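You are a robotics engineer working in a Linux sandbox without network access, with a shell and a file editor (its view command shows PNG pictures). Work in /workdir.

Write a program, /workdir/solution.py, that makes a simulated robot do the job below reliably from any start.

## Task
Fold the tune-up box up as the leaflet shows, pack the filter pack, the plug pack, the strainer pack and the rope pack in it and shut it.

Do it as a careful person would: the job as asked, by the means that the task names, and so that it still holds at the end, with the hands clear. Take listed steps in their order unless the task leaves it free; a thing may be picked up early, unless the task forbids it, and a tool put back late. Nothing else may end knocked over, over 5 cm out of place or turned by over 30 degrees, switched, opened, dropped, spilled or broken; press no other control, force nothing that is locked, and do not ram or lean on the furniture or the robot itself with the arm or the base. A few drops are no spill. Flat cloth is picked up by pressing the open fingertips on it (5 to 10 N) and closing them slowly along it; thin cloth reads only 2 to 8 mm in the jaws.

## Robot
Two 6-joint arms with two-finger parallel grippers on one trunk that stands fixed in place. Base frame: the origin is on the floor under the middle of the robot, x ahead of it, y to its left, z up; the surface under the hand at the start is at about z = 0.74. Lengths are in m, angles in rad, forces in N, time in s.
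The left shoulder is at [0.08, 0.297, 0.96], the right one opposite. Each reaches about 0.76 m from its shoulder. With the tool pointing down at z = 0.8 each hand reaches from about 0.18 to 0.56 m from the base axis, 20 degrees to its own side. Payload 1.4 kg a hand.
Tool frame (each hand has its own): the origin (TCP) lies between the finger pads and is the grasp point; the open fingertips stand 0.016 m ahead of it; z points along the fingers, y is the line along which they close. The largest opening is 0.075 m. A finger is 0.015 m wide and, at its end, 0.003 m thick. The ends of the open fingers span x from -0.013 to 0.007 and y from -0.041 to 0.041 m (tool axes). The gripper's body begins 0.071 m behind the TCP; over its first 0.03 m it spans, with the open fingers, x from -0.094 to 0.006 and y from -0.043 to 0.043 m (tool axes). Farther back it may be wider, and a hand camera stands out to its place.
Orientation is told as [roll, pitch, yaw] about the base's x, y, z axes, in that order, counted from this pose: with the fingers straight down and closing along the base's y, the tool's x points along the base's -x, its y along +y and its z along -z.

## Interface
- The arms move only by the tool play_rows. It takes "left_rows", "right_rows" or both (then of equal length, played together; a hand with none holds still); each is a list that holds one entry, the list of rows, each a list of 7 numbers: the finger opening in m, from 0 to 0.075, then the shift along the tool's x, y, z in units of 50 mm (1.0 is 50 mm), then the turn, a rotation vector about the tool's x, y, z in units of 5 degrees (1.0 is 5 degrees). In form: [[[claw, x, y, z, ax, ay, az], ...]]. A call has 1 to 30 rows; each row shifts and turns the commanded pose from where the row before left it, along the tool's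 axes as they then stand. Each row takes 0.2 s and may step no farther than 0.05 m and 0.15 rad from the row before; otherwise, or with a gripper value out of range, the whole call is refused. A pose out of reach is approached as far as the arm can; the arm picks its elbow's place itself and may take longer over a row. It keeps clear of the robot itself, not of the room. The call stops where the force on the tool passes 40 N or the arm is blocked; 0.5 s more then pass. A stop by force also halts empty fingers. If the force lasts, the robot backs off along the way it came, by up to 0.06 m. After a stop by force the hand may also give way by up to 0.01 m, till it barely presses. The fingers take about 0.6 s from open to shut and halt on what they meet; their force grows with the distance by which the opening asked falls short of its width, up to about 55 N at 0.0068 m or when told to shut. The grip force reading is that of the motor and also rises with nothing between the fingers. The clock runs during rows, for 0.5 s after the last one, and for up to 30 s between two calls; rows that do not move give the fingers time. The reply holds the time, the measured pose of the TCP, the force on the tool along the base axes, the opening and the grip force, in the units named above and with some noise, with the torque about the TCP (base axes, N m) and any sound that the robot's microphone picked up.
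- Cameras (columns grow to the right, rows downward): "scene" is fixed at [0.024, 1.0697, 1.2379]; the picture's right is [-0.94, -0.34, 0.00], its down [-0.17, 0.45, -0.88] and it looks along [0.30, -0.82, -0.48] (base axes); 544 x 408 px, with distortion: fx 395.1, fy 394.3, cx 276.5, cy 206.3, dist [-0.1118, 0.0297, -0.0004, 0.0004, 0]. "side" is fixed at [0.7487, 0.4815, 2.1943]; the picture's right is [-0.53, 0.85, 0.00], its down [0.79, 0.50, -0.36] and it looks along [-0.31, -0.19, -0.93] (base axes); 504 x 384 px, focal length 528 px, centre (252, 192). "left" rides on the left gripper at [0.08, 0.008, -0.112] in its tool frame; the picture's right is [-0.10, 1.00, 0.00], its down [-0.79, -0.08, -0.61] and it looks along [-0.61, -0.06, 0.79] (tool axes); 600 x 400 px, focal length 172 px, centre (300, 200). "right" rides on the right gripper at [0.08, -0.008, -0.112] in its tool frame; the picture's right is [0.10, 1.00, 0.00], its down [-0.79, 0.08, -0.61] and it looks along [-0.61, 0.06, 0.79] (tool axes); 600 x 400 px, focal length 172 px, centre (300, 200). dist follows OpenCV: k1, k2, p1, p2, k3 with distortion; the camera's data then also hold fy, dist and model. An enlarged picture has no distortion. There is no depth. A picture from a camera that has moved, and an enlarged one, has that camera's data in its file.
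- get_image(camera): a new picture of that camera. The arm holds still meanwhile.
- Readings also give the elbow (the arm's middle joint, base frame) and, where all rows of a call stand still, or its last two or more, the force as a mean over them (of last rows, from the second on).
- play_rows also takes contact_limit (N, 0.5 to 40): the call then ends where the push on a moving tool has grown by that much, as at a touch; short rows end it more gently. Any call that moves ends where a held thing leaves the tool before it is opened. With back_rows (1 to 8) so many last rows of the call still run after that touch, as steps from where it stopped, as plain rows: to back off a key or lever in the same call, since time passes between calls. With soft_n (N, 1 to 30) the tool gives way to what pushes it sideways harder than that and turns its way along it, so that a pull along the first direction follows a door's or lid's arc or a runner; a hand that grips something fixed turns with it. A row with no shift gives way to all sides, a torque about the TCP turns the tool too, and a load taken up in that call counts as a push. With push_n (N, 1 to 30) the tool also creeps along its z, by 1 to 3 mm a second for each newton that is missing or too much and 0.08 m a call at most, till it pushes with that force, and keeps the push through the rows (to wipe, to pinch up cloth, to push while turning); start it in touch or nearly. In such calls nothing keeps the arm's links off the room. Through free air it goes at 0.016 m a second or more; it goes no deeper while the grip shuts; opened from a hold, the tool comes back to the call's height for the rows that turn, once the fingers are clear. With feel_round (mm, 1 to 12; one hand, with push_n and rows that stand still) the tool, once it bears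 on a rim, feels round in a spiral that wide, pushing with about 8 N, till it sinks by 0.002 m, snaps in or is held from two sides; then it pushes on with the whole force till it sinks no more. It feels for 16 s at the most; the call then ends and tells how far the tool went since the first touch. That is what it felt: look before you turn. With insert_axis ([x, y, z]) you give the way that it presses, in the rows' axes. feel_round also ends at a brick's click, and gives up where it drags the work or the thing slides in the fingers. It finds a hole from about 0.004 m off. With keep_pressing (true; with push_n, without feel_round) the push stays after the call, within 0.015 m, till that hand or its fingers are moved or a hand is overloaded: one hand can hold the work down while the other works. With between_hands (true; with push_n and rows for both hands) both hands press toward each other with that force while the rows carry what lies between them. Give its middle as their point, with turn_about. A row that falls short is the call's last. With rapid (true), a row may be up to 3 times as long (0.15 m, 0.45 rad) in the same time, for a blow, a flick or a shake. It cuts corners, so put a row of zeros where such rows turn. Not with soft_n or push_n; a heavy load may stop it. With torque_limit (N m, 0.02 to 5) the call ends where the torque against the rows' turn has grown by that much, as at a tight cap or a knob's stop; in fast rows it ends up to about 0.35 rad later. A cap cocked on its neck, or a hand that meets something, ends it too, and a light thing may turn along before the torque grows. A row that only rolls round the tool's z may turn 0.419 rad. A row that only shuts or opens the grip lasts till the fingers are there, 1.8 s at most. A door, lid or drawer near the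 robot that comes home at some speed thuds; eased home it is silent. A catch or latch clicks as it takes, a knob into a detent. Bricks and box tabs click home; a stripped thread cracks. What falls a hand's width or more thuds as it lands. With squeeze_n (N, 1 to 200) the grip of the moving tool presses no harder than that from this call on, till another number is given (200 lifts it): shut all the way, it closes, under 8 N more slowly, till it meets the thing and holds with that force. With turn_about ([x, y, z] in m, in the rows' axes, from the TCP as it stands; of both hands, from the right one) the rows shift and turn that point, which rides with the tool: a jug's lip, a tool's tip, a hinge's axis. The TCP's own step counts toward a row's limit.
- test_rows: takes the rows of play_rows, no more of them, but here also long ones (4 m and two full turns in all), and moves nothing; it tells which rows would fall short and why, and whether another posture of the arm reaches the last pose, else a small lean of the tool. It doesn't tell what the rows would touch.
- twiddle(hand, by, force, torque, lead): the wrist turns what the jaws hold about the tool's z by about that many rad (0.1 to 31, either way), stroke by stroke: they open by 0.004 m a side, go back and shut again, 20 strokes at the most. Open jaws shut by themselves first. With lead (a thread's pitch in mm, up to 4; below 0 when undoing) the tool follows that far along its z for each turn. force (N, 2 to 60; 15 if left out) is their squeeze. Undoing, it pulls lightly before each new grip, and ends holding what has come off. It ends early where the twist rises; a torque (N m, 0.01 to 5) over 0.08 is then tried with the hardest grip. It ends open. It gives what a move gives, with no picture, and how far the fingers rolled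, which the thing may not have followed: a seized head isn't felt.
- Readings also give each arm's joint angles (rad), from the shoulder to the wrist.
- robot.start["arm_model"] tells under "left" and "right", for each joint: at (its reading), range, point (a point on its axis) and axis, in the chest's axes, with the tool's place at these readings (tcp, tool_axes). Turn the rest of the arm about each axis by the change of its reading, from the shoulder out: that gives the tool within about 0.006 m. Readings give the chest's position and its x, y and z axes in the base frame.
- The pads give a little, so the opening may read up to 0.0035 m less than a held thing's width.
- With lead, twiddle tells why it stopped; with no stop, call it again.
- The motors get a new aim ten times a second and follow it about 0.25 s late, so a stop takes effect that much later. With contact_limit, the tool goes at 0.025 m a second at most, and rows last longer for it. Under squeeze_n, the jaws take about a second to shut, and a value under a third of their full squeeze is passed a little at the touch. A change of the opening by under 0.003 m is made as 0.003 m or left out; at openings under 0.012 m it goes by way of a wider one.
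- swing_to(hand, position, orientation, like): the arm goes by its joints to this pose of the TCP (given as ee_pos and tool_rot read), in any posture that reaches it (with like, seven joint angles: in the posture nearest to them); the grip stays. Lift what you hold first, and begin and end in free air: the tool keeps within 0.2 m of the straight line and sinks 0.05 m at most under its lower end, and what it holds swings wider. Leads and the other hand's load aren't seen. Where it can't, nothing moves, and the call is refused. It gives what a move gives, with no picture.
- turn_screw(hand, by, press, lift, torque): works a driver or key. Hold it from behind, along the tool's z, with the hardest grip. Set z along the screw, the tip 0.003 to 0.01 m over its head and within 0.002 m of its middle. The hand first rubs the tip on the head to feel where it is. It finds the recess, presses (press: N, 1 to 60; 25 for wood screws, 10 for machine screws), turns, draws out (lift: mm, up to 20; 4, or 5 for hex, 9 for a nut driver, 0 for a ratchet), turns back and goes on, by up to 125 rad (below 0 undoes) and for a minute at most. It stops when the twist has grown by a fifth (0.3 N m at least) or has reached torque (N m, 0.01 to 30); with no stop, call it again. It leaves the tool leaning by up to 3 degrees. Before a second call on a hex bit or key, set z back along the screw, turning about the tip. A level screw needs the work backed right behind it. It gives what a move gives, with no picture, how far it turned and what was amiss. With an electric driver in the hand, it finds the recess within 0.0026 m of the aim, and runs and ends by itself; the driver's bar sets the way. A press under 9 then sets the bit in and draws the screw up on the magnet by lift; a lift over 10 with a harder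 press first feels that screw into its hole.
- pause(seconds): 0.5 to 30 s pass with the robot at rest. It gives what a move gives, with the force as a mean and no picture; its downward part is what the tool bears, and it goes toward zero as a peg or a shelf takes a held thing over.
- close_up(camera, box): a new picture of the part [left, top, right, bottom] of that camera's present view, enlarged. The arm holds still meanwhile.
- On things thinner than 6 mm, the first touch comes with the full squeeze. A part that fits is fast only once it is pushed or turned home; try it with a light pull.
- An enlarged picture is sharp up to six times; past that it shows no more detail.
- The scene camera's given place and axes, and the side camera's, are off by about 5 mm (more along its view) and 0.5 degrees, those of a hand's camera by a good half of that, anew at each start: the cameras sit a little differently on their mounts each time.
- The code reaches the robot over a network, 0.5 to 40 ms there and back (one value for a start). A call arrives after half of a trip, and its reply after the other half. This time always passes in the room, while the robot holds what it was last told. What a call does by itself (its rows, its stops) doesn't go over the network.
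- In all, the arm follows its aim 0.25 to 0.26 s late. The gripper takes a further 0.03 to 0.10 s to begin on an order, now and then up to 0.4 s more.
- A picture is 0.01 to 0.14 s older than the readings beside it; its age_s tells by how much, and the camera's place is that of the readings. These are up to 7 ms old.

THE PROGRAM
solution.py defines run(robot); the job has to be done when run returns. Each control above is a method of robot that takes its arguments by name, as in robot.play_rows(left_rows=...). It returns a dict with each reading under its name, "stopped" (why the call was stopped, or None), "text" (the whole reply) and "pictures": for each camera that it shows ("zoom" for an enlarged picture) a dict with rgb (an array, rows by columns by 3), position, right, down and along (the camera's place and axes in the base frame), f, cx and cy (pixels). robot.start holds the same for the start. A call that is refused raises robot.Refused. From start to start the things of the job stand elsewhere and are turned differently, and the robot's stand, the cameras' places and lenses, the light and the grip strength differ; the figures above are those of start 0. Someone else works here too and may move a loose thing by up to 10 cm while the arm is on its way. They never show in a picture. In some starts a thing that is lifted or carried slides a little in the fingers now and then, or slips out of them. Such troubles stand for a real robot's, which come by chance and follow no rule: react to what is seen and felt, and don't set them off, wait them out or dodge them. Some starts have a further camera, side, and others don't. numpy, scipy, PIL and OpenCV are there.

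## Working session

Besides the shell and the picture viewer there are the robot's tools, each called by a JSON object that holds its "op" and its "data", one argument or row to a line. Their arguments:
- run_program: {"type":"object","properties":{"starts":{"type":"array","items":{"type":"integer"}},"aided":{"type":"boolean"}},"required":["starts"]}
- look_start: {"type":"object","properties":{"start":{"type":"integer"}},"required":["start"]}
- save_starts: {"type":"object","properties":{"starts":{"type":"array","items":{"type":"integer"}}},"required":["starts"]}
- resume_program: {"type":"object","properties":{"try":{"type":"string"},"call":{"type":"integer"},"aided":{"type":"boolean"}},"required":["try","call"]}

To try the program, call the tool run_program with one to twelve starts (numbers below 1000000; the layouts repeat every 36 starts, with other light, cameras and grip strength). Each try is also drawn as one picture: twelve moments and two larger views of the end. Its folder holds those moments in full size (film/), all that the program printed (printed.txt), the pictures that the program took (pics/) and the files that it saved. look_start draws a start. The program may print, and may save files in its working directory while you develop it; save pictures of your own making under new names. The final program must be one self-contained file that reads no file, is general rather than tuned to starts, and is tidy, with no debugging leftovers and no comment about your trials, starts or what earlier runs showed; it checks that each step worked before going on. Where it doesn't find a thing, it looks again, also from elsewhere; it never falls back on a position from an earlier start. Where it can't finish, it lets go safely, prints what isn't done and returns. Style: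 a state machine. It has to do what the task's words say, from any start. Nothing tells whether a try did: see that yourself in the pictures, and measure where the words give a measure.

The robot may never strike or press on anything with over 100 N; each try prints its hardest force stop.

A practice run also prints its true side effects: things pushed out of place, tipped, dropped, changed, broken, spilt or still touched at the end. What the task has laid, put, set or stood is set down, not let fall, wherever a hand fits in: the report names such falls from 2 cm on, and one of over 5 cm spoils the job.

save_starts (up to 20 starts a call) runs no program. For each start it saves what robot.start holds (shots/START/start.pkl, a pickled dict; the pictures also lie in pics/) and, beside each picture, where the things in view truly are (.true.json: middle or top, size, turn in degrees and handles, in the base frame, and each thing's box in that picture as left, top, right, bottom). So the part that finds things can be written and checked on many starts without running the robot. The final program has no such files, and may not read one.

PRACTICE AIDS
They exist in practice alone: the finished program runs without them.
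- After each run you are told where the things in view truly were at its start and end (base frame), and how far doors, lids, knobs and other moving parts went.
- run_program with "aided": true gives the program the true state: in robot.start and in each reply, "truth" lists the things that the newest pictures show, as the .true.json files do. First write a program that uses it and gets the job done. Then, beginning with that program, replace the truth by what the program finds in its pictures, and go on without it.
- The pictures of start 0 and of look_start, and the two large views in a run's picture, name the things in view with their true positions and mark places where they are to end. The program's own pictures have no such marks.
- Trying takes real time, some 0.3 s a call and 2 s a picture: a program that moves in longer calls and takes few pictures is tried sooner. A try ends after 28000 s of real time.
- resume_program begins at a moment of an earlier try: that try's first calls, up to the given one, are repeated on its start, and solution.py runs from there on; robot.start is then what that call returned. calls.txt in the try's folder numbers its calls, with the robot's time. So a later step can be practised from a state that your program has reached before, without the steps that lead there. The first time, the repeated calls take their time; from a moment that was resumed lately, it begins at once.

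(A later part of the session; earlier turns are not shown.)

```bash
cd /workdir; cat src/i_pack.py src/j_job.py
```

```text
from h_shut import *


# ---------------------------------------------------------------- packing

SEATS = {"filter": (25, -30, 0), "plug": (-57, -24, 90), "strainer": (-38, 47, 0), "rope": (42, 37, 0)}
HANDY_PLACE = (370, -320)
PACK_SQUEEZE = 12.0
CARRY_HEIGHT = 68.0
WORK_AREAS = ((530, -290), (610, -170))        # far and right bounds of the room that the folding takes


def pack_balls(name, pose):
    """Balls that fill a pack."""
    half = half_size(name)
    radius = half.min()
    along, across = (np.linspace(radius - h, h - radius, math.ceil(h / radius)) for h in half[:2])
    return np.array([(*apply(pose, (a, b, 0)), radius + 1) for a in along for b in across])


def grasps_on(name):
    """Poses of the tool across a pack, each with its pitch."""
    return [(pitch, tip_pose(aim(-Z, side * X) @ rot(Y, pitch), (0, 0, 17 - half_size(name)[2]), (-3, 0, 6)))
            for side in (-1, 1) for pitch in range(-48, 37, 12)]


def is_clear_of_walls(name, pose, margin):
    """Whether a pack, at a pose in the box, leaves room for the lid's wings and flap."""
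    u, v, _ = apply(pose, CORNERS * half_size(name)).T
    return np.abs(u).max() <= 88 - margin and v.min() >= -75 + margin and v.max() <= 82 - margin


class Packer(Closer):
    def is_seated(self, name):
        return name in self.packed and is_clear_of_walls(name, self.packed[name][0], 0)

    def is_handy(self, name):
        return name in self.things and math.dist(self.pose_of(name)[:2, 3], HANDY_PLACE) < 60

    def is_free(self, name, pose, margin, blocks):
        """Whether a pack could lie there, over the table and clear of everything else."""
        balls = pack_balls(name, pose)
        gaps = [gap for n, gap in zip(blocks.names, blocks.gaps(balls)) if n != name]
        return min(map(self.inland, balls)) > 30 and min(gaps, default=99) > margin

    def seats(self, name):
        """Free places in the box: the planned one, or else the nearest others."""
        planned, box = SEATS[name], self.estimate.box()
        others = Blocks({n: block for n, block in self.blocks().blocks.items() if n in PACK_SIZES or n == "lid"})
        places = sorted(itertools.product(range(-70, 71, 5), range(-60, 66, 5), (0, 90)), key=lambda p: math.dist(p, planned))
        poses = (planar(*place, CARD + half_size(name)[2]) for place in (planned, *places))
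        free = (box @ pose for pose in poses if is_clear_of_walls(name, pose, 5) and self.is_free(name, box @ pose, 4, others))
        return [pose @ planar(0, 0, turn) for pose in itertools.islice(free, 10) for turn in (0, 180)]

    def parking_places(self, name):
        """Free places to the right of the work, the farthest first."""
        blocks = self.blocks()
        poses = (planar(x, y, yaw, TABLE_Z + half_size(name)[2]) for y in range(-480, -219, 25) for x in range(250, 611, 20)
                 for yaw in (0, 180, 90, 270))
        return [pose for pose in poses if not self.is_in_the_way(name, pose) and self.is_free(name, pose, 38, blocks)]

    def handy_places(self, name):
        """Free places from which the right hand takes a pack most easily, lying as it will in its seat."""
        blocks, yaw = self.blocks(), heading(self.estimate.box()[:, 0]) + SEATS[name][2]
        places = sorted(itertools.product(range(270, 491, 20), range(-460, -199, 20)), key=lambda p: math.dist(p, HANDY_PLACE))
        poses = (planar(*place, yaw + turn, TABLE_Z + half_size(name)[2]) for place in places for turn in (0, 180, 90, 270))
        return list(itertools.islice((pose for pose in poses if self.is_free(name, pose, 38, blocks)), 60))

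    @staticmethod
    def is_in_the_way(name, pose):
        x, y, _ = apply(pose, CORNERS * half_size(name)).T
        return any(x.min() < far and y.max() > right for far, right in WORK_AREAS)

    def plan_setting_down(self, hand, name, grasp, goals, blocks):
        """The first goal that the hand reaches with ease, else the easiest, as (ease, goal)."""
        rated = []
        for rank, goal in enumerate(goals):
            poses = [goal @ grasp, shift(0, 0, CARRY_HEIGHT) @ goal @ grasp]
            ease = self.ease(hand, poses, PACK_SIZES[name][1] - 2, [name, "table", "floor"], blocks, 5)
            rated.append((ease - min(rank // 2, 4), goal))
            if ease >= 4:
                break
        return max(rated, key=lambda option: option[0], default=(-99.0, None))

    def plan_packing(self):
        """Makes sure that the right hand reaches all the seats, and that the lid can then be shut."""
        for name in PACK_SIZES:
            goals, blocks = self.seats(name)[:2], self.blocks()
            for pitches in ((-24, -36), (-12, 0)):
                self.best([self.plan_setting_down("right", name, grasp, goals, blocks) for pitch, grasp in grasps_on(name)
                           if pitch in pitches], f"pack the {name} pack")
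        self.plan_shutting()

    def plan_taking(self, name, goals):
        """Picks a hand, a grasp and an opening that also serve for one of the goals."""
        pose, half = self.pose_of(name), half_size(name)
        blocks, rated = self.blocks(), []
        for hand, (pitch, grasp) in itertools.product(HANDS, grasps_on(name)):
            poses = [pose @ grasp, shift(0, 0, CARRY_HEIGHT) @ pose @ grasp]
            for spare in (26, 14):
                gap = min(OPEN, 2 * half[1] + spare)
                ease = self.ease(hand, poses, gap, [name, "floor"], blocks, 4)
                if ease >= 0:
                    ease += self.plan_setting_down(hand, name, grasp, goals, blocks)[0]
                    rated.append((ease + 0.3 * spare - 0.05 * abs(pitch) - 4 * (hand == "left"), (hand, grasp, gap)))
                    break
        return self.best(rated, f"take the {name} pack")

    def take(self, name, hand, grasp, gap):
        self.park(other(hand))
        self.travel(hand, shift(0, 0, 58) @ self.pose_of(name) @ grasp, grip=gap)
        self.see_pack(hand, name, self.pose_of(name))
        T = self.pose_of(name) @ grasp
        self.home_in(hand, shift(0, 0, 32) @ T, within=2)
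        if self.lower(hand, T):
            raise Trouble(f"the fingers met something beside the {name} pack")
        self.hands.set_grip(hand, 0, squeeze_n=PACK_SQUEEZE)
        self.note("#took " + name, hand)
        self.held = hand, name, inv(self.pose_of(name)) @ self.where(hand)
        self.forget(name)
        self.check_hold()
        self.rise(hand, CARRY_HEIGHT)
        self.check_hold()

    def holds_pack(self):
        return self.held is not None and abs(self.hands.gap(self.held[0]) - PACK_SIZES[self.held[1]][1]) < 7

    def check_hold(self):
        if not self.holds_pack():
            raise Trouble(f"the {self.held[1]} pack is not in the fingers")

    def set_down(self, goals, in_box):
        """Carries the held pack to one of the goals, lowers it until it bears, and lets go.

        A pack that has slid down in the fingers unseen bears early, but not by as much as one that lands on another."""
        hand, name, grasp = self.held
        goal = self.best([self.plan_setting_down(hand, name, grasp, goals, self.blocks())], f"set the {name} pack down")
        box = self.estimate.box()
        self.travel(hand, shift(0, 0, CARRY_HEIGHT) @ goal @ grasp, load=pack_balls(name, inv(grasp)), speed=120)
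        self.check_hold()
        if in_box:
            self.look(hand)
            goal = self.estimate.box() @ inv(box) @ goal
        grasp = self.see_held(hand, name, grasp)
        for height, within in ((58, 2), (32, 1.5)) if in_box else ((32, 4),):
            self.home_in(hand, shift(0, 0, height) @ goal @ grasp, within=within)
            self.check_hold()
        bears = self.lower(hand, shift(0, 0, -12) @ goal @ grasp)
        height = (self.where(hand) @ inv(grasp))[2, 3] - goal[2, 3]
        self.note(f"#down {name} {height:.1f}", hand)
        if height > 22 or (height < -9 and not bears):
            self.rise(hand, CARRY_HEIGHT)
            self.spot_packs(hand, list(self.packed))
            raise Trouble(f"the {name} pack did not come to rest where it should")
        self.go(hand, shift(0, 0, 2) @ self.where(hand), grip=PACK_SIZES[name][1] + 7, settle=1, squeeze_n=200)
        self.held = None
        self.put(name, goal)
        self.rise(hand, 75)
        self.spot_packs(hand, [name])

    def plan_fetching(self, name):
        """Picks a hand, a pose of its closed fingertips on a pack, and a pull that brings it nearer to the right arm."""
        pose, blocks, rated = self.pose_of(name), self.blocks(), []
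        top = apply(pose, half_size(name) * Z)
        for hand in HANDS:
            outward = heading(top - arm_base(hand))
            pulls = [length * (rot(Z, outward + aside) @ -X) for aside in range(-60, 61, 20) for length in (70, 110, 150)]
            gains = [math.dist(top, arm_base("right")) - math.dist(top + pull, arm_base("right")) for pull in pulls]
            pulls = [(pull, gain) for pull, gain in zip(pulls, gains) if gain > 25
                     and all(self.is_free(name, shift(s * pull) @ pose, 5 + 20 * s, blocks) for s in (0.25, 0.5, 0.75, 1))]
            for tilt, camera in itertools.product((15, 30, 40, 50, 58, 65), (-100, -75, -50, 0, 50, 75, 100)):
                T = tip_pose(leaning(tilt, outward + 180, outward + 180 + camera), top, TIP_POINT)
                ease = self.ease(hand, [T, shift(0, 0, 40) @ T], 0, [name], blocks, 12)
                for pull, gain in pulls if ease >= 0 else ():
                    along = self.ease(hand, [shift(s * pull) @ T for s in (0.5, 1)], 0, [name], blocks)
                    rated.append((min(ease, along) + 0.1 * gain - 0.1 * tilt - 15 * (hand == "left"), (hand, T, pull)))
        return self.best(rated, f"reach the {name} pack")

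    def fetch(self, name, hand, T, pull):
        """Slides a pack that can't be gripped where it lies."""
        pose = self.pose_of(name)
        self.park(other(hand))
        self.travel(hand, shift(0, 0, 40) @ T, grip=0)
        self.see_pack(hand, name, pose)
        self.stroke(hand, shift(self.pose_of(name)[:3, 3] - pose[:3, 3]) @ T, pull, 6)
        self.put(name, shift(pull) @ self.pose_of(name))
        if self.spot_packs(hand, [name]):
            self.find_packs([name])
from i_pack import *


# ---------------------------------------------------------------- the job

WORKPLACE = [(400, 50, 0)]
EARS = ("near back ear", "far back ear", "near front ear", "far front ear")
LID_FOLDS = (("far wing", 82, WORKPLACE), ("flap", 44, WORKPLACE), ("near wing", 82, [(360, 0, 0), (460, -25, 20)]))
ROCKING_PLACE = (380, 10, 0)
PACKING_PLACE = (390, -25, 0)
MOST_TROUBLES = 25


class Job(Packer):
    """The state machine. Each state checks its own result, does one thing toward it, and names the next state."""

    def __init__(self, robot):
        super().__init__(robot)
        self.state = "survey"
        self.tries = {}
        self.learnt = set()

    def attempt(self, what, most):
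        self.tries[what] = self.tries.get(what, 0) + 1
        if self.tries[what] > most:
            raise GiveUp(f"can't {what}")

    def angle(self, crease):
        angles = self.estimate.angles()
        return angles[crease] + angles["inner"] * (crease == "ridge")

    def fold(self, crease, liked, hands=HANDS):
        self.attempt("fold the " + crease, 14)
        self.bend(self.settle(lambda: self.plan_straddle(crease, hands), liked))

    def learn_hands(self):
        for hand in HANDS:
            if hand not in self.learnt and self.learn_fingertips(hand):
                self.learnt.add(hand)

    def find_lost_packs(self):
        """Looks at the loose packs again, and searches for those whose places aren't known."""
        self.spot_packs("scene", [name for name in PACK_SIZES if name in self.things])
        lost = [name for name in PACK_SIZES if self.pose_of(name) is None and not (self.held and self.held[1] == name)]
        for name in lost:
            self.attempt(f"find the {name} pack", 5)
        self.find_packs(lost)

    def survey(self):
        self.attempt("find the things", 3)
        self.find_box()
        self.find_leaflet()
        self.spot_packs("scene", PACK_SIZES, 30.0)
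        for hand in HANDS:
            self.learn_arm(hand)
        self.learn_hands()
        self.find_table_edges()
        self.find_lost_packs()
        return "make_room"

    def make_room(self):
        """Moves the packs out of the way of the folding."""
        names = [name for name in PACK_SIZES if name in self.things and self.is_in_the_way(name, self.pose_of(name))]
        names.sort(key=lambda name: self.pose_of(name)[1, 3])
        if self.held:
            self.set_down(self.parking_places(self.held[1]), in_box=False)
        elif not self.take_any(names, self.parking_places) and not self.fetch_any(names, 4):
            return "raise_sides"
        return "make_room"

    def take_any(self, names, goals_for):
        for name in names:
            with contextlib.suppress(NoRoom):
                way = self.plan_taking(name, goals_for(name))
                self.attempt(f"carry the {name} pack", 10)
                self.take(name, *way)
                return True
        return False

    def fetch_any(self, names, most):
        for name in names:
            with contextlib.suppress(NoRoom):
                if self.tries.get(f"fetch the {name} pack", 0) < most:
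                    way = self.plan_fetching(name)
                    self.attempt(f"fetch the {name} pack", most)
                    self.fetch(name, *way)
                    return True
        return False

    def raise_sides(self):
        flat = [side for side in SIDES[::-1] if self.angle(side) < 76]
        if not flat:
            self.learn_hands()
            return "turn_ears"
        if any(self.angle(side) > 60 for side in SIDES):
            self.fold(flat[0], WORKPLACE if flat[0] == "far side" else [(400, 50, 20), (400, 50, -20)])
            return "raise_sides"
        for side in sorted(flat, key=self.angle, reverse=True):
            with contextlib.suppress(NoRoom):
                self.fold(side, WORKPLACE)
                return "raise_sides"
        self.attempt("draw the blank nearer", 4)
        self.pull_in()
        return "raise_sides"

    def turn_ears(self):
        self.firm = {ear for ear in EARS if self.angle(ear) >= 68}
        self.assume({ear: min(self.angle(ear), 86) for ear in self.firm}, 1.0)
        ear = next((ear for ear in EARS if ear not in self.firm), None)
        if ear is None:
            return "roll_front_wall"
        self.attempt(f"turn the {ear} in", 4)
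        if "back" in ear:
            self.turn_back_ear(ear, *self.settle(lambda: self.plan_back_ear(ear), WORKPLACE))
        else:
            self.turn_front_ear(ear, *self.settle(lambda: self.plan_front_ear(ear), WORKPLACE))
        return "turn_ears"

    def roll_front_wall(self):
        """The inner wall is first creased a little, so that a fingertip gets under it."""
        if "front" in self.firm:
            return "raise_back_wall"
        if self.angle("ridge") < 14 and self.angle("front") < FLAT:
            self.fold("ridge", WORKPLACE, ("left",))
        else:
            hold = self.settle(self.plan_front, [ROCKING_PLACE])
            self.attempt("lock the front wall", 5)
            self.roll_front(hold)
        return "roll_front_wall"

    def raise_back_wall(self):
        """The tray is tipped up over the back crease, and rests there propped on the lid."""
        if self.tilt() > 20:
            return "fold_lid_edges"
        try:
            way = self.settle(lambda: self.plan_rock((93, 38), (22, 27)), [ROCKING_PLACE])
        except NoRoom:
            way = self.settle(lambda: self.plan_rock((88, 36), (27, 33)), [ROCKING_PLACE])
        self.attempt("raise the back wall", 6)
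        self.rock(*way)
        return "raise_back_wall"

    def fold_lid_edges(self):
        """With the tray tipped up, the lid lies on the table, where its wings and flap can be folded."""
        for crease, least, liked in LID_FOLDS:
            if self.angle(crease) < least:
                if self.estimate.lying_on != "back":
                    return "raise_back_wall"
                self.fold(crease, liked)
                return "fold_lid_edges"
        return "set_tray_down"

    def set_tray_down(self):
        if self.estimate.lying_on == "floor":
            self.settle(self.plan_packing, [PACKING_PLACE])
            return "pack"
        way = self.settle(lambda: self.plan_rock((0,), (27, 35)), [ROCKING_PLACE])
        self.attempt("set the tray down", 4)
        self.rock(*way)
        return "set_tray_down"

    def pack(self):
        """A pack that can't go to its seat in one grasp is first put, or slid, to a handier place."""
        names = [name for name in PACK_SIZES if not self.is_seated(name)]
        if not names:
            return "shut_lid"
        if self.held:
            try:
                self.set_down(self.seats(self.held[1]), in_box=True)
            except NoRoom:
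                self.attempt(f"put the {self.held[1]} pack aside", 3)
                self.set_down(self.handy_places(self.held[1]), in_box=False)
            return "pack"
        for name in names:
            if self.take_any([name], self.seats):
                return "pack"
            if not self.is_handy(name) and (self.take_any([name], self.handy_places) or self.fetch_any([name], 10)):
                return "pack"
        self.attempt("move the box for packing", 2)
        self.settle(lambda: self.plan_taking(names[0], self.seats(names[0])), [PACKING_PLACE])
        return "pack"

    def shut_lid(self):
        ways = self.settle(self.plan_shutting, [PACKING_PLACE])
        self.attempt("shut the lid", 4)
        self.shut(*ways)
        return "check_lid"

    def check_lid(self):
        for hand in HANDS[::-1]:
            self.park(hand)
        self.hands.pause(15)
        self.disturbed("back", "lid")
        self.refind_box([self.overview(130), *map(self.view, HANDS)])
        return "done" if self.angle("back") > 80 and self.angle("back") + self.angle("lid") > 172 else "shut_lid"

    def let_go(self):
        """Frees the hands, except from a pack that is still held, and takes them up and away."""
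        if not self.holds_pack():
            self.held = None
        for hand in sorted(HANDS, key=lambda hand: hand == self.holder):
            if self.where(hand)[2, 3] < TABLE_Z + 130:
                with contextlib.suppress(Trouble):
                    self.lift_off(hand, 70, gap=None if self.carries(hand) else min(OPEN, self.hands.gap(hand) + 22))
        for hand in HANDS:
            if not self.carries(hand):
                self.park(hand)

    def recover(self):
        """Lets go, and finds the box and the packs anew. Creases that were moved stay in doubt until the next close look."""
        self.let_go()
        if self.state != "survey":
            moved = set(self.unsure)
            self.disturbed()
            self.refind_box([self.overview(130), *map(self.view, HANDS)])
            self.disturbed(*moved, drift=1.0)
            self.find_lost_packs()

    def give_up(self, reason):
        with contextlib.suppress(Trouble):
            self.let_go()
            if self.held:
                self.set_down(self.handy_places(self.held[1]), in_box=False)
                self.let_go()
        print(f"Not done: stopped at '{self.state.replace('_', ' ')}' ({reason}).")

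    def run(self):
        troubled = False
        while self.state != "done":
            try:
                if troubled:
                    self.attempt("get over the troubles", MOST_TROUBLES)
                    self.recover()
                    troubled = False
                self.state = self.step()
                self.caution = 0.0
            except Trouble as trouble:
                print(f"{self.state}: {trouble}")
                troubled, self.caution = True, (self.caution + 4) % 12
            except GiveUp as reason:
                self.give_up(reason)
                return
        print("The box is folded, packed and shut.")

    def step(self):
        return getattr(self, self.state)()


def run(robot):
    Job(robot).run()
```

```bash
cd /workdir; cat src/d_see.py src/f_zeyes.py
```

```text
from c_box import *


# ---------------------------------------------------------------- seeing

COLOURS = {"rope": (200, 245, 0.33), "plug": (39, 62, 0.52), "filter": (85, 165, 0.33), "strainer": (-15, 14, 0.45),
           "wall": (22, 55, 0.55)}                                  # range of hue, least saturation
TABLE_TINT = np.exp([0.11, 0.0, -0.10])
FOUND = 0.6                     # the share of its contour that has to be seen in place for the box to count as found


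def colour_gains(view):
    """Factors that take out a camera's colour cast, judged by the dark table ahead of the robot."""
    pixels = view.project(cuboid(range(360, 700, 10), range(-420, 500, 10), (TABLE_Z,)))[:, None]
    pixels = pixels[view.holds(pixels[:, 0]) & (sample(view.hidden, pixels)[:, 0] < 0.1)]
    if len(pixels) < 50:
        return np.ones(3)
    colours = sample(cv2.GaussianBlur(view.rgb.astype(np.float32), (0, 0), 1.5), pixels)[:, 0] + 2
    colours = colours[colours[:, 0] <= np.median(colours[:, 0])]
    return TABLE_TINT / np.median(colours / colours[:, 1:2], axis=0)


def card_likeness(rgb):
    """0 to 1 for each pixel: how much its colour is that of brown card, whatever the shade."""
    c = cv2.GaussianBlur(rgb.astype(np.float32), (0, 0), 0.7) + 2
    warmth = np.log(c[..., 0] / c[..., 2])
    tint = np.log(c[..., 0] / c[..., 1]) - 0.42 * warmth
    return (np.clip((warmth - 0.25) / 0.2, 0, 1) * np.clip((1.25 - warmth) / 0.15, 0, 1)
            * np.clip((0.18 - abs(tint)) / 0.06, 0, 1) * np.clip((c[..., 0] - 25) / 20, 0, 1))


def sample(image, pixels):
    p = np.asarray(pixels, np.float32)
    return cv2.remap(image, p[..., 0], p[..., 1], cv2.INTER_LINEAR, borderMode=cv2.BORDER_REPLICATE)


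def silhouette(view, parts):
    """Mask of the convex pieces (base frame) in a picture."""
    mask = np.zeros(view.size[::-1], np.uint8)
    for part in parts:
        depth = apply(inv(view.pose), part)[:, 2] - 25
        ahead, behind = depth > 0, depth <= 0
        if not ahead.any():
            continue
        s = (depth[ahead, None] / (depth[ahead, None] - depth[None, behind]))[..., None]
        cuts = (part[ahead, None] * (1 - s) + part[None, behind] * s).reshape(-1, 3)
        pixels = np.clip(view.project(np.vstack([part[ahead], cuts])), -2e4, 2e4)
        cv2.fillConvexPoly(mask, cv2.convexHull(np.round(pixels).astype(np.int32)), 1)
    return mask


def colour_mask(view, name):
    """The pixels that have the colour of a pack, the white of the leaflet or the orange of the wall.

    Pixels that glare has made pale count where they join the colour."""
    hue, strength, light = view.hsv
    if name == "leaflet":
        mask = (strength < 0.2) & (light > 0.55)
    else:
        low, high, least = COLOURS[name]
        mask = ((hue - low) % 360 < high - low) & (strength > least) & (light > 0.08)
        pale = ((hue - low - 4) % 360 < high - low - 4) & (strength > 0.1) & (light > 0.4) & (name != "wall")
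        mask = ndimage.binary_propagation(mask, np.ones((3, 3)), mask | pale)
    return (mask & (view.robot == 0)).astype(np.uint8)


def blobs(mask, joined, least):
    """The convex outlines of a mask's patches, the largest first; patches nearer than some pixels count as one."""
    labels, _ = ndimage.label(cv2.dilate(mask, np.ones((joined, joined), np.uint8)))
    areas = np.bincount((labels * mask).ravel())[1:]
    return [cv2.convexHull(np.argwhere((labels == i + 1) & (mask > 0))[:, ::-1].astype(np.int32))[:, 0].astype(float)
            for i in np.argsort(-areas)[:40] if areas[i] >= least]


def fit_cuboid(view, outline, half, pose_of, guesses, hidden):
    """Fits a cuboid, whose pose is a function of some numbers, to a convex outline that may be cut short.

    Returns the pose, the misfit in mm and the share of the outline that was in plain view."""
    ways = np.array([(cosd(a), sind(a)) for a in range(0, 360, 10)])
    extent = outline @ ways.T
    beyond = outline[extent.argmax(0)] + 2.5 * ways
    covered = cv2.dilate(hidden.astype(np.float32), np.ones((5, 5), np.uint8))
    plain = view.holds(beyond) & (sample(covered, beyond[:, None])[:, 0] == 0)

    def misfit(p):
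        F = pose_of(p)
        over = (view.project(apply(F, CORNERS * half)) @ ways.T).max(0) - extent.max(0) - 0.5
        scale = max(apply(inv(view.pose), F[:3, 3])[2], 50.0) / view.f[0]
        return scale * np.where(plain, over, np.minimum(over, 0.03 * over))

    result = min((optimize.least_squares(misfit, p, loss="soft_l1", f_scale=2.0, max_nfev=30) for p in guesses),
                 key=lambda r: r.cost)
    return pose_of(result.x), math.sqrt(np.sum(result.fun ** 2) / max(plain.sum(), 1)), plain.mean()


def table_edge(views, inward, offsets, alongs):
    """The innermost line (inward normal, offset) on the table's level along which the colour jumps; None if there is none."""
    turns = np.arange(-3, 3.1, 0.75)
    jump, seen = np.zeros((2, len(turns), len(offsets)))
    for view in views:
        shades = np.log(cv2.GaussianBlur(view.rgb.astype(np.float32), (0, 0), 0.7) + 10)
        for i, normal in enumerate(rot(Z, turn) @ inward for turn in turns):
            points = offsets[:, None, None] * normal + alongs[None, :, None] * np.cross(Z, normal) + TABLE_Z * Z
            inner, outer = (view.project(points + side * normal) for side in (4, -4))
            clear = np.all([view.holds(p, 3) & (sample(view.hidden + view.box, p) < 0.1) for p in (inner, outer)], axis=0)
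            clear &= np.linalg.norm(inner - outer, axis=2) > 2.5
            change = np.abs(sample(shades, outer) - sample(shades, inner)).max(2)
            jump[i] += np.sum(clear * np.clip((change - 0.05) / 0.12, 0, 1), axis=1)
            seen[i] += clear.sum(1)
    scores = ndimage.gaussian_filter1d(jump / (seen + 6), 1.0, axis=1)
    strong = np.flatnonzero(scores.max(0) > 0.5)
    if not strong.size:
        return None
    scores[:, offsets < offsets[strong[-1]] - 14] = 0
    i, j = np.unravel_index(scores.argmax(), scores.shape)
    return rot(Z, turns[i]) @ inward, offsets[j]


def build_edge_samples():
    """Points along the panels' outlines, with panel number, direction along and direction outward."""
    rows = []
    for i, (_, _, _, outline) in enumerate(PANELS.values()):
        after = np.roll(outline, -1, 0)
        turn = np.sign(np.sum(outline[:, 0] * after[:, 1] - outline[:, 1] * after[:, 0]))
        for a, b in zip(outline, after):
            length = np.linalg.norm(b - a)
            count, t = int(length / 6), (b - a) / length
            rows += [[i, *(a + (k + 0.5) / count * (b - a)), CARD / 2, *t, 0, turn * t[1], -turn * t[0], 0]
                     for k in range(count)]
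    rows = np.array(rows)
    return rows[:, 0].astype(int), rows[:, 1:4], rows[:, 4:7], rows[:, 7:]


EDGE_PANEL, EDGE_POINT, EDGE_ALONG, EDGE_OUT = build_edge_samples()


def panel_slabs(frames):
    return [apply(frames[name], np.vstack([np.c_[outline, np.full(len(outline), z)] for z in (0, CARD)]))
            for name, (_, _, _, outline) in PANELS.items()]


def edge_points(frames):
    stack = np.array([frames[name] for name in PANELS])[EDGE_PANEL]
    return np.einsum("nij,nj->ni", stack[:, :3, :3], EDGE_POINT) + stack[:, :3, 3]


def outline_in(view, frames):
    """The points of the box's outer contour: panel numbers, places, pixels and outward directions."""
    R, middle = np.array([frames[name][:3, :3] for name in PANELS])[EDGE_PANEL], edge_points(frames)
    along, out = np.einsum("nij,nj->ni", R, EDGE_ALONG), np.einsum("nij,nj->ni", R, EDGE_OUT)
    across = np.cross(middle - view.pose[:3, 3], along)
    across *= np.sign(np.sum(across * out, 1))[:, None] / (np.linalg.norm(across, axis=1)[:, None] + 1e-9)
    points = middle + R[:, :, 2] * (CARD / 2 * np.sign(np.sum(across * R[:, :, 2], 1)))[:, None]
    pixels = view.project(points)
    tangent = view.project(points + along) - pixels
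    normal = np.c_[tangent[:, 1], -tangent[:, 0]] / (np.linalg.norm(tangent, axis=1)[:, None] + 1e-9)
    normal *= np.sign(np.sum((view.project(points + across) - pixels) * normal, 1))[:, None]
    box = silhouette(view, panel_slabs(frames)).astype(np.float32)
    beyond = sample(box, pixels[:, None] + np.array([2.5, 4.0])[None, :, None] * normal[:, None]).max(1)
    keep = view.holds(pixels, 4) & (apply(inv(view.pose), points)[:, 2] > 40) & (beyond < 0.3)
    return EDGE_PANEL[keep], points[keep], pixels[keep], normal[keep]


def find_card_edges(view, pixels, normals, reach, hidden):
    """Offsets along the normals to where the card ends, and whether such an edge was found."""
    s = np.arange(-np.ceil(reach.max()) - 4, np.ceil(reach.max()) + 4.01, 0.5)
    line = pixels[:, None] + s[None, :, None] * normals[:, None]
    step = ndimage.correlate1d(sample(view.card, line), np.r_[np.ones(6), 0, -np.ones(6)] / 6, mode="nearest")
    slope = -ndimage.gaussian_filter1d(sample(view.warm, line), 1.5, order=1)
    usable = (step > 0.45) & (abs(s) <= reach[:, None]) & (sample(hidden, line) < 0.1) & view.holds(line, 2)
    score = np.where(usable, slope, 0) * np.exp(-0.5 * (s / reach[:, None]) ** 2)
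    i, n = np.clip(score.argmax(1), 1, len(s) - 2), np.arange(len(pixels))
    a, b, c = slope[n, i - 1], slope[n, i], slope[n, i + 1]
    return s[i] + 0.5 * np.clip(0.5 * (a - c) / (a - 2 * b + c - 1e-9), -1, 1), score[n, i] > 0.6


def edge_pairs(view, frames, depths):
    """Pairs of points just inside and just outside the box's contour."""
    R = np.array([frames[name][:3, :3] for name in PANELS])[EDGE_PANEL]
    middle, out = edge_points(frames), np.einsum("nij,nj->ni", R, EDGE_OUT)
    middle, out = np.tile(middle[::2], (len(depths), 1)), np.vstack([depth * out[::2] for depth in depths])
    box, beyond = silhouette(view, panel_slabs(frames)).astype(np.float32), view.project(middle + out)
    keep = (sample(box, beyond[:, None])[:, 0] < 0.1) & view.holds(beyond)
    return (middle - out)[keep], (middle + out)[keep]


def best_shift(sightings, pivot, spans, steps):
    """The move (x, y, yaw) on the table that puts most of a thing's colour inside its contour and least outside.

    A sighting is a view, the colour's likeness in it, and the pairs of points inside and outside the contour."""
    xs, ys, yaws = (step * np.arange(-math.ceil(span / step), math.ceil(span / step) + 1) for span, step in zip(spans, steps))
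    shifts = cuboid(xs, ys, (0,))
    scores = np.zeros((len(yaws), len(shifts)))
    for view, likeness, pairs in sightings:
        for row, yaw in zip(scores, yaws if len(pairs[0]) else ()):
            pixels = [view.project(apply(turn_about(pivot, Z, yaw), points) + shifts[:, None]) for points in pairs]
            clear = np.all([view.holds(p) & (sample(view.hidden, p) < 0.1) for p in pixels], axis=0)
            row += np.sum(clear * (sample(likeness, pixels[0]) - sample(likeness, pixels[1]) - 0.3), axis=1)
    scores -= 0.05 * (np.linalg.norm(shifts, axis=1) + 3 * np.abs(yaws)[:, None]) * 100 / max(100, spans[0])
    i, j = np.unravel_index(scores.argmax(), scores.shape)
    return np.array([*shifts[j, :2], yaws[i]]), scores.max()


def locate(sightings_at, place, span, turn):
    """Searches round a place (x, y, yaw), first coarsely, then finely; returns the best place and its score."""
    for spans, steps, depths in (((span, span, turn), (12, 12, 5), (9, 20)), ((9, 9, 4), (3, 3, 1.3), (4, 8))):
        move, score = best_shift(sightings_at(place, depths), np.array([*place[:2], TABLE_Z]), spans, steps)
        place = place + move
    return place, score


def flutes(view, F, ear):
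    """How strongly the pattern of the card's flutes shows where an ear's upper edge would be."""
    su, sv = np.sign(PANELS[ear][3][0])
    v = np.arange(88.0, 143.0)
    u = np.interp(v, (124, 143.2), (148, 138))
    lines = [np.c_[su * (u + du), sv * v, np.full(len(v), z)] for z in np.linspace(-1, 4, 5) for du in (-1.5, 0, 1.5)]
    pixels = view.project(apply(F, np.array(lines)))
    shade = np.log(sample(view.rgb[..., 0].astype(np.float32), pixels) + 10)
    ripple = np.clip(shade - ndimage.uniform_filter1d(shade, 8, axis=1), -0.3, 0.3)
    ripple *= (sample(view.hidden, pixels) < 0.1) * view.holds(pixels)
    return np.abs(np.mean(ripple * np.exp(2j * np.pi * v / FLUTE), 1)).max()


def agreement(view, frames, panel=""):
    """How well the box's silhouette covers card, in square millimetres; an ear also counts by its cut edge."""
    scale = np.linalg.norm(frames["floor"][:3, 3] - view.pose[:3, 3]) / view.f[0]
    score = scale ** 2 * np.sum(silhouette(view, panel_slabs(frames)) * (view.card - 0.5) * (1 - view.hidden))
    return score + (1e4 * flutes(view, frames[panel], panel) if panel.endswith(" ear") else 0.0)


def is_plain(view, pixels, normals, middle):
    """Whether the contour can be told there: the card is lit, and what lies behind it is the table near by."""
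    lit = sample(view.rgb[..., 0].astype(np.float32), (pixels - 3 * normals)[:, None])[:, 0] > 45
    near = np.linalg.norm(view.on_level(pixels, TABLE_Z) - middle, axis=1) < 480
    return lit & near & (view.rays(pixels)[:, 2] < 0)


class Estimate:
    """Kalman filter over the errors of arms and cameras, the box's place and its crease angles."""

    SLACK = np.array([1.6] * 3 + [0.3] * 3)

    def __init__(self):
        spreads = {"place": [1.0, 1.0, 0.2], "creases": [0.2] * len(CREASES)}
        for hand in HANDS:
            spreads[hand, "arm"] = [3.0] * 6 + [12.0] * 3 + [2.0] * 15 + [3.0] * 3
            spreads[hand, "mount"] = [3.5] * 3 + [0.35] * 3
            spreads[hand, "slack"] = list(self.SLACK)
        for camera in ("scene", "side"):
            spreads[camera] = [8.0, 8.0, 12.0] + [0.7] * 3
        ends = np.cumsum([len(s) for s in spreads.values()])
        self.part = {key: np.arange(end - len(s), end) for (key, s), end in zip(spreads.items(), ends)}
        self.P = np.diag(np.concatenate(list(spreads.values())) ** 2)
        self.x = np.zeros(ends[-1])
        self.last_joints = {}
        self.lying_on = "floor"

    def loosen(self, index, spread, value=None):
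        """Forgets what was known about some of the state."""
        self.P[index, :] = self.P[:, index] = 0
        self.P[index, index] = np.square(spread)
        if value is not None:
            self.x[index] = value

    def blur(self, index, spread):
        """Adds to the uncertainty of some of the state."""
        self.P[index, index] += np.square(spread)

    def crease_index(self, name):
        return self.part["creases"][CREASES.index(name)]

    def box(self, x=None):
        return planar(*(self.x if x is None else x)[self.part["place"]], TABLE_Z)

    def move_box(self, T):
        self.x[self.part["place"]] = *T[:2, 3], heading(T[:, 0])

    def angles(self, x=None):
        return dict(zip(CREASES, (self.x if x is None else x)[self.part["creases"]]))

    def frames(self, x=None, changes=None):
        """Where the panels of the flat blank now are, or would be with other angles or lying on another panel."""
< truncated lines 284-430 >
...r e in np.eye(6)])
        self.x, self.P = self._solve(self.x, J, np.array(seen) - base, np.full(4, 1 / (0.25 * scale) ** 2))
        return True
from f_plan import *


# ---------------------------------------------------------------- finding things

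PACK_SIZES = {"filter": (100, 52, 26), "plug": (88, 25, 25), "strainer": (70, 30, 28), "rope": (66, 50, 24)}
PACK_GROUND = cuboid((130, 830), (-620, 520), (TABLE_Z, TABLE_Z + 30))
LEAFLET_FACE = frame(rot(Y, 30)) @ shift(0, 0, 153)                # seen from the middle of its lower edge
LEAFLET_HALF = np.array([1.0, 210.0, 150.0])

# Hand postures for learning the arm's errors: place from the point looked at (x, outward, z), yaw, pitch, roll.
LEARNING_POSES = ((-60, 0, 140, -20, 0, 0), (0, -50, 65, -40, 20, 0), (0, -50, 65, -40, 45, 0), (0, 0, 65, -90, 30, 0),
                  (-30, 0, 65, -40, 10, 35), (-30, 0, 65, -40, 10, -35), (-60, 60, 65, 30, 0, 0), (-100, 0, 65, -120, 0, 0))

# Places from which a hand's camera overlooks the table: hand, x, y, and the heading that it faces.
OUTLOOKS = (("right", 370, -330, -75), ("right", 370, -330, 70), ("right", 450, -160, -50), ("right", 450, -160, 100),
            ("left", 430, 130, -90), ("right", 270, -300, 0), ("left", 330, 330, 80))


def half_size(name):
    return np.array(PACK_SIZES[name]) / 2


def leaflet_pairs(place, depths):
    """Pairs of points just inside and just outside the leaflet's outline."""
    ring = np.array([(0, s, t, 0, 0, np.sign(t)) for s in np.linspace(-0.9, 0.9, 14) for t in (-1, 1)]
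                    + [(0, s, t, 0, np.sign(s), 0) for s in (-1, 1) for t in np.linspace(-0.9, 0.9, 10)])
    F = planar(*place, TABLE_Z) @ LEAFLET_FACE
    return [apply(F, np.vstack([ring[:, :3] * LEAFLET_HALF + side * depth * ring[:, 3:] for depth in depths]))
            for side in (-1, 1)]


def pack_patches(view, name):
    """Patches of a pack's colour that could lie on the table, as (outline, place, millimetres per pixel)."""
    patches, wall = [], colour_mask(view, "wall")
    for outline in blobs(colour_mask(view, name) & silhouette(view, [PACK_GROUND]), 7, 8):
        middle = view.on_level(outline.mean(0), TABLE_Z + 14)
        grain = np.linalg.norm(middle - view.pose[:3, 3]) / view.f[0]
        (left, top), (right, bottom) = (np.maximum(outline.mean(0) + s * 45 / grain, 0).astype(int) for s in (-1, 1))
        on_table = np.all(middle >= PACK_GROUND.min(0)) and np.all(middle <= PACK_GROUND.max(0))
        if on_table and wall[top:bottom + 1, left:right + 1].mean() < 0.4:
            patches.append((outline, middle, grain))
    return patches[:3]


class Eyes(Room):
    """Finds the box, the packs, the leaflet and the table's edges, and keeps track of them."""

    def __init__(self, robot):
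        super().__init__(robot)
        self.unsure = set()             # creases whose angles have to be found anew
        self.firm = set()               # creases that are locked
        self.calm = True                # whether the box has been left alone since it was last seen
        self.edges = []

    def inland(self, point):
        """How far a point lies within the table's near edge and right end."""
        return min(normal @ point[:3] - offset for normal, offset in self.edges)

    def outlooks(self):
        """Takes a free hand to one outlook after the other, and names it each time."""
        for hand, x, y, facing in OUTLOOKS:
            T = frame(rot(Z, facing) @ TOOL_DOWN, (x, y, TABLE_Z + 170))
            if not self.carries(hand) and self.ease(hand, [T], OPEN, (), self.blocks()) >= 0:
                self.park(other(hand))
                self.travel(hand, T, grip=OPEN)
                yield hand

    def find_table_edges(self):
        views = []
        for hand in self.outlooks():
            views.append(self.view(hand))
            near = len(views) > 1 and table_edge(views, X, np.arange(100.0, 420.0, 2), np.arange(-430.0, 600.0, 8))
            end = near and table_edge(views, Y, np.arange(-720.0, -380.0, 2), -np.arange(near[1] + 20, 700.0, 6))
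            self.note_edges(views)
            if end:
                self.edges = [near, end]
                return
        raise Trouble("the table's edges are not to be seen")

    def find_leaflet(self):
        self.things.pop("leaflet", None)
        views = [self.view(camera) for camera in ("scene", *HANDS)]
        whites = [colour_mask(view, "leaflet").astype(np.float32) for view in views]
        place, score = locate(lambda at, depths: [(view, white, leaflet_pairs(at, depths)) for view, white in zip(views, whites)],
                              np.array([660.0, 170.0, 0.0]), 300, 25)
        self.note(f"leaflet {ints(place)} {score:.0f}")
        if score < 10:
            raise Trouble("the leaflet is not to be seen")
        self.things["leaflet"] = (planar(*place, TABLE_Z) @ LEAFLET_FACE @ shift(20, 0, 0), LEAFLET_HALF + (24, 10, 5))

    # -- the packs

    def put(self, name, pose):
        """Enters a pack as lying in the box or elsewhere."""
        self.forget(name)
        inside = inv(self.estimate.frames()["floor"]) @ pose
        u, v, _ = apply(inside, CORNERS * half_size(name)).T
        if self.estimate.angles()["front"] > 60 and np.abs(u).max() < 100 and np.abs(v).max() < 92:
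            self.packed[name] = inside, half_size(name)
        else:
            self.things[name] = pose, half_size(name)

    def pose_of(self, name):
        """Where a pack was last seen or put; None if that isn't known."""
        if name in self.packed:
            return self.estimate.frames()["floor"] @ self.packed[name][0]
        return self.things[name][0] if name in self.things else None

    def forget(self, name):
        self.things.pop(name, None)
        self.packed.pop(name, None)

    def sight(self, view, name, doubt):
        """Enters a pack if a picture shows it well enough, lying on the table or on card."""
        half, blocks, found = half_size(name), self.blocks(), []
        level = TABLE_Z + half[2] + 1.5
        for outline, middle, grain in pack_patches(view, name):
            covers = [corners for cover, corners in blocks.between(middle, view.pose[:3, 3]).items() if cover != name]
            pose, misfit, plain = fit_cuboid(view, outline, half, lambda p: planar(*p, level),
                                             [np.array([*middle[:2], yaw]) for yaw in (0, 60, 120)],
                                             view.robot | silhouette(view, covers))
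            self.note(f"#sight {view.name[0]} {name} {ints(pose[:2, 3])},{heading(pose[:, 0]):.0f} m{misfit:.1f} p{plain:.2f} g{grain:.1f}")
            if plain > 0.45 and misfit < 2.5 + 0.8 * grain and (misfit + grain) / plain ** 2 < doubt:
                found.append((misfit / plain, pose))
        if found:
            pose = min(found, key=lambda option: option[0])[1]
            before = self.pose_of(name)
            self.put(name, pose @ planar(0, 0, 180 * (before is not None and pose[:3, 0] @ before[:3, 0] < 0)))
        return bool(found)

    def spot_packs(self, camera, names, doubt=9.0):
        """Looks for packs with one camera, closely where need be; returns the names of those it didn't find."""
        view = self.view(camera) if names else None
        return [name for name in names if not self.sight(view, name, min(doubt, 4.0))
                and not any(self.sight(self.view(camera, middle + CORNERS * (85, 85, 20)), name, doubt)
                            for _, middle, _ in pack_patches(view, name))]

    def see_pack(self, hand, name, expected):
        """Makes sure that the pack below a hand still lies about where it was."""
        if self.spot_packs(hand, [name], 7.0) and self.spot_packs("scene", [name]):
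            self.forget(name)
        if self.pose_of(name) is None or sum(apart(expected, self.pose_of(name))) > 30:
            raise Trouble(f"the {name} pack is not where it was")

    def see_held(self, hand, name, grasp):
        """The grasp (the tool in the pack's frame) as it is now, since the pack may have slid in the fingers."""
        view, tool = self.view(hand), self.where(hand)
        held = tool @ inv(grasp)
        area = silhouette(view, [apply(held, CORNERS * (half_size(name) + (35, 6, 30)))])
        outlines = blobs(colour_mask(view, name) & area, 31, 100)
        if not outlines:
            raise Trouble(f"the {name} pack is not in the fingers")
        pose, misfit, plain = fit_cuboid(view, outlines[0], half_size(name), lambda p: held @ shift(*p),
                                         [np.zeros(3)], view.robot)
        self.note(f"#held {name} {ints((inv(held) @ pose)[:3, 3])} {ints(rotvec((inv(held) @ pose)[:3, :3]))} {misfit:.1f} {plain:.2f}")
        return inv(pose) @ tool if misfit < 1.5 and plain > 0.3 else grasp

    def find_packs(self, names):
        """Looks for packs with the fixed camera and then, as long as one is missing, from several places."""
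        missing = self.spot_packs("scene", names)
        for hand in self.outlooks() if missing else ():
            missing = self.spot_packs(hand, missing)
            if not missing:
                return
        for name in missing:
            self.forget(name)
        if missing:
            raise Trouble("no sight of the pack: " + ", ".join(missing))

    # -- the box

    def assume(self, angles, spread=3.0):
        for crease, angle in angles.items():
            self.estimate.loosen(self.estimate.crease_index(crease), spread, angle)

    def disturbed(self, *creases, drift=4.0):
        """Notes that the box may have slid, and that some creases have new angles."""
        self.unsure.update(creases)
        self.calm = False
        self.estimate.blur(self.estimate.part["place"], [drift, drift, 0.35 * drift])
        for crease, angle in self.estimate.angles().items():
            self.estimate.blur(self.estimate.crease_index(crease), 2.0 if angle > 3 and crease not in self.firm else 0.2)

    def overview(self, margin=30.0):
        """The fixed camera's picture, enlarged round the box."""
        corners = np.vstack(panel_slabs(self.estimate.frames()))
        return self.view("scene", (corners[None] + margin * CORNERS[:, None]).reshape(-1, 3))

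    def fit_box(self, views, span, turn):
        """Searches for the box and takes in what the pictures show of it; returns whether it was found."""
        estimate, place = self.estimate, self.estimate.part["place"]
        before = estimate.x.copy(), estimate.P.copy()
        x = estimate.search(views, span, turn)
        estimate.blur(place, np.abs(x - estimate.x)[place] + (1.5, 1.5, 0.5))
        for crease in sorted(self.unsure, key=CREASES.index):
            estimate.scan(views, x, crease)
        share = estimate.fit(views, x)
        self.note(f"#fit {'+'.join(v.name[0] for v in views)} {span} {share:.2f} d={ints((estimate.x - before[0])[place])}")
        if share < FOUND:
            estimate.x, estimate.P = before
            return False
        for ear in (crease for crease in self.unsure if crease.endswith(" ear")):
            estimate.scan(views, estimate.x, ear)
        if estimate.angles()["back"] < 10:
            estimate.lying_on = "floor"
        self.unsure, self.calm = set(), True
        return True

    def refind_box(self, views):
        """Searches widely; the box may also have rocked over its back crease."""
        estimate = self.estimate
        for _ in range(2):
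            if self.fit_box(views, 130, 30):
                return
            if estimate.angles()["back"] > 10:
                estimate.lying_on = "floor" if estimate.lying_on == "back" else "back"
                self.disturbed("back")
        raise Trouble("the box is not to be made out")

    def look(self, hand):
        """Brings the estimate up to date from where a hand is."""
        expected, calm = self.estimate.frames()["floor"], self.calm
        own = self.view(hand)
        if (calm and self.fit_box([own], 0, 0)) or self.fit_box([own, self.overview()], 24, 8):
            return
        self.refind_box([own, self.overview(130)])
        if calm and sum(apart(expected, self.estimate.frames()["floor"])) > 30:
            raise Trouble("the box is not where it was")

    def find_box(self):
        """Finds the flat blank anywhere on the table."""
        estimate, place = self.estimate, self.estimate.part["place"]
        scene = self.view("scene")
        estimate.loosen(place, (20, 20, 3), (430, 180, 0))
        estimate.x = estimate.search([scene], 260, 50)
        found = [self.fit_box([scene], 12, 5)] + [self.fit_box([self.view(hand)], 70, 10) for hand in HANDS]
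        if sum(found) < 2:
            raise Trouble("the blank is not to be seen")

    # -- learning the errors of arms and cameras

    def learn_arm(self, hand):
        """Looks at the box from many postures."""
        s, middle = side_of(hand), self.estimate.box()[:3, 3]
        middle = arm_base(hand) + (middle - arm_base(hand)) * min(1.0, 450 / np.linalg.norm((middle - arm_base(hand))[:2]))
        self.park(other(hand))
        for x, y, z, yaw, pitch, roll in LEARNING_POSES:
            R = rot(Z, s * yaw) @ rot(Y, -pitch) @ rot(X, s * roll) @ TOOL_DOWN
            poses = (frame(R, (middle[0] + x - back, middle[1] + s * y, TABLE_Z + z + up)) for up in (0, 30, 60) for back in (0, 50))
            T = next((T for T in poses if self.ease(hand, [T], OPEN, (), self.blocks(), 30) >= 10), None)
            if T is not None:
                self.travel(hand, T, grip=OPEN)
                self.fit_box([self.view(hand)], 24, 8)

    def learn_fingertips(self, hand):
        """Takes a close picture of the open fingertips against flat card; returns whether that worked."""
        frames, blocks, rated = self.estimate.frames(), self.blocks(), []
        for u, v, yaw, pitch in itertools.product((-40, 0, 40), (-150, -100, -50, 0, 50, 200), range(-90, 91, 30), (0, 20)):
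            T = frame(rot(Z, yaw) @ rot(Y, -pitch) @ TOOL_DOWN, apply(self.estimate.box(), (u, v, 52)))
            camera = (T @ camera_mount(hand))[:3, 3]
            rays = apply(T, [(6, side * 52, TIP + 8) for side in (-1, 1)]) - camera
            behind = apply(inv(frames["floor"]), camera + rays * (TABLE_Z - camera[2]) / rays[:, 2:])
            if np.all(np.abs(behind[:, 0]) < 80) and np.all(behind[:, 1] > -180) and np.all(behind[:, 1] < 290):
                rated.append((self.ease(hand, [T], OPEN, (), blocks) - 0.02 * abs(yaw) - 0.02 * abs(v) - 0.1 * pitch, T))
        for _, T in sorted((option for option in rated if option[0] > -50), key=lambda option: -option[0])[:3]:
            self.park(other(hand))
            self.travel(hand, T, grip=OPEN)
            self.look(hand)
            close = self.view(hand, apply(self.where(hand), cuboid((-12, 25), (-60, 60), (TIP,))))
            if self.estimate.fit_fingertips(close, self.hands.gap(hand)):
                self.look(hand)
                return True
        return False
```

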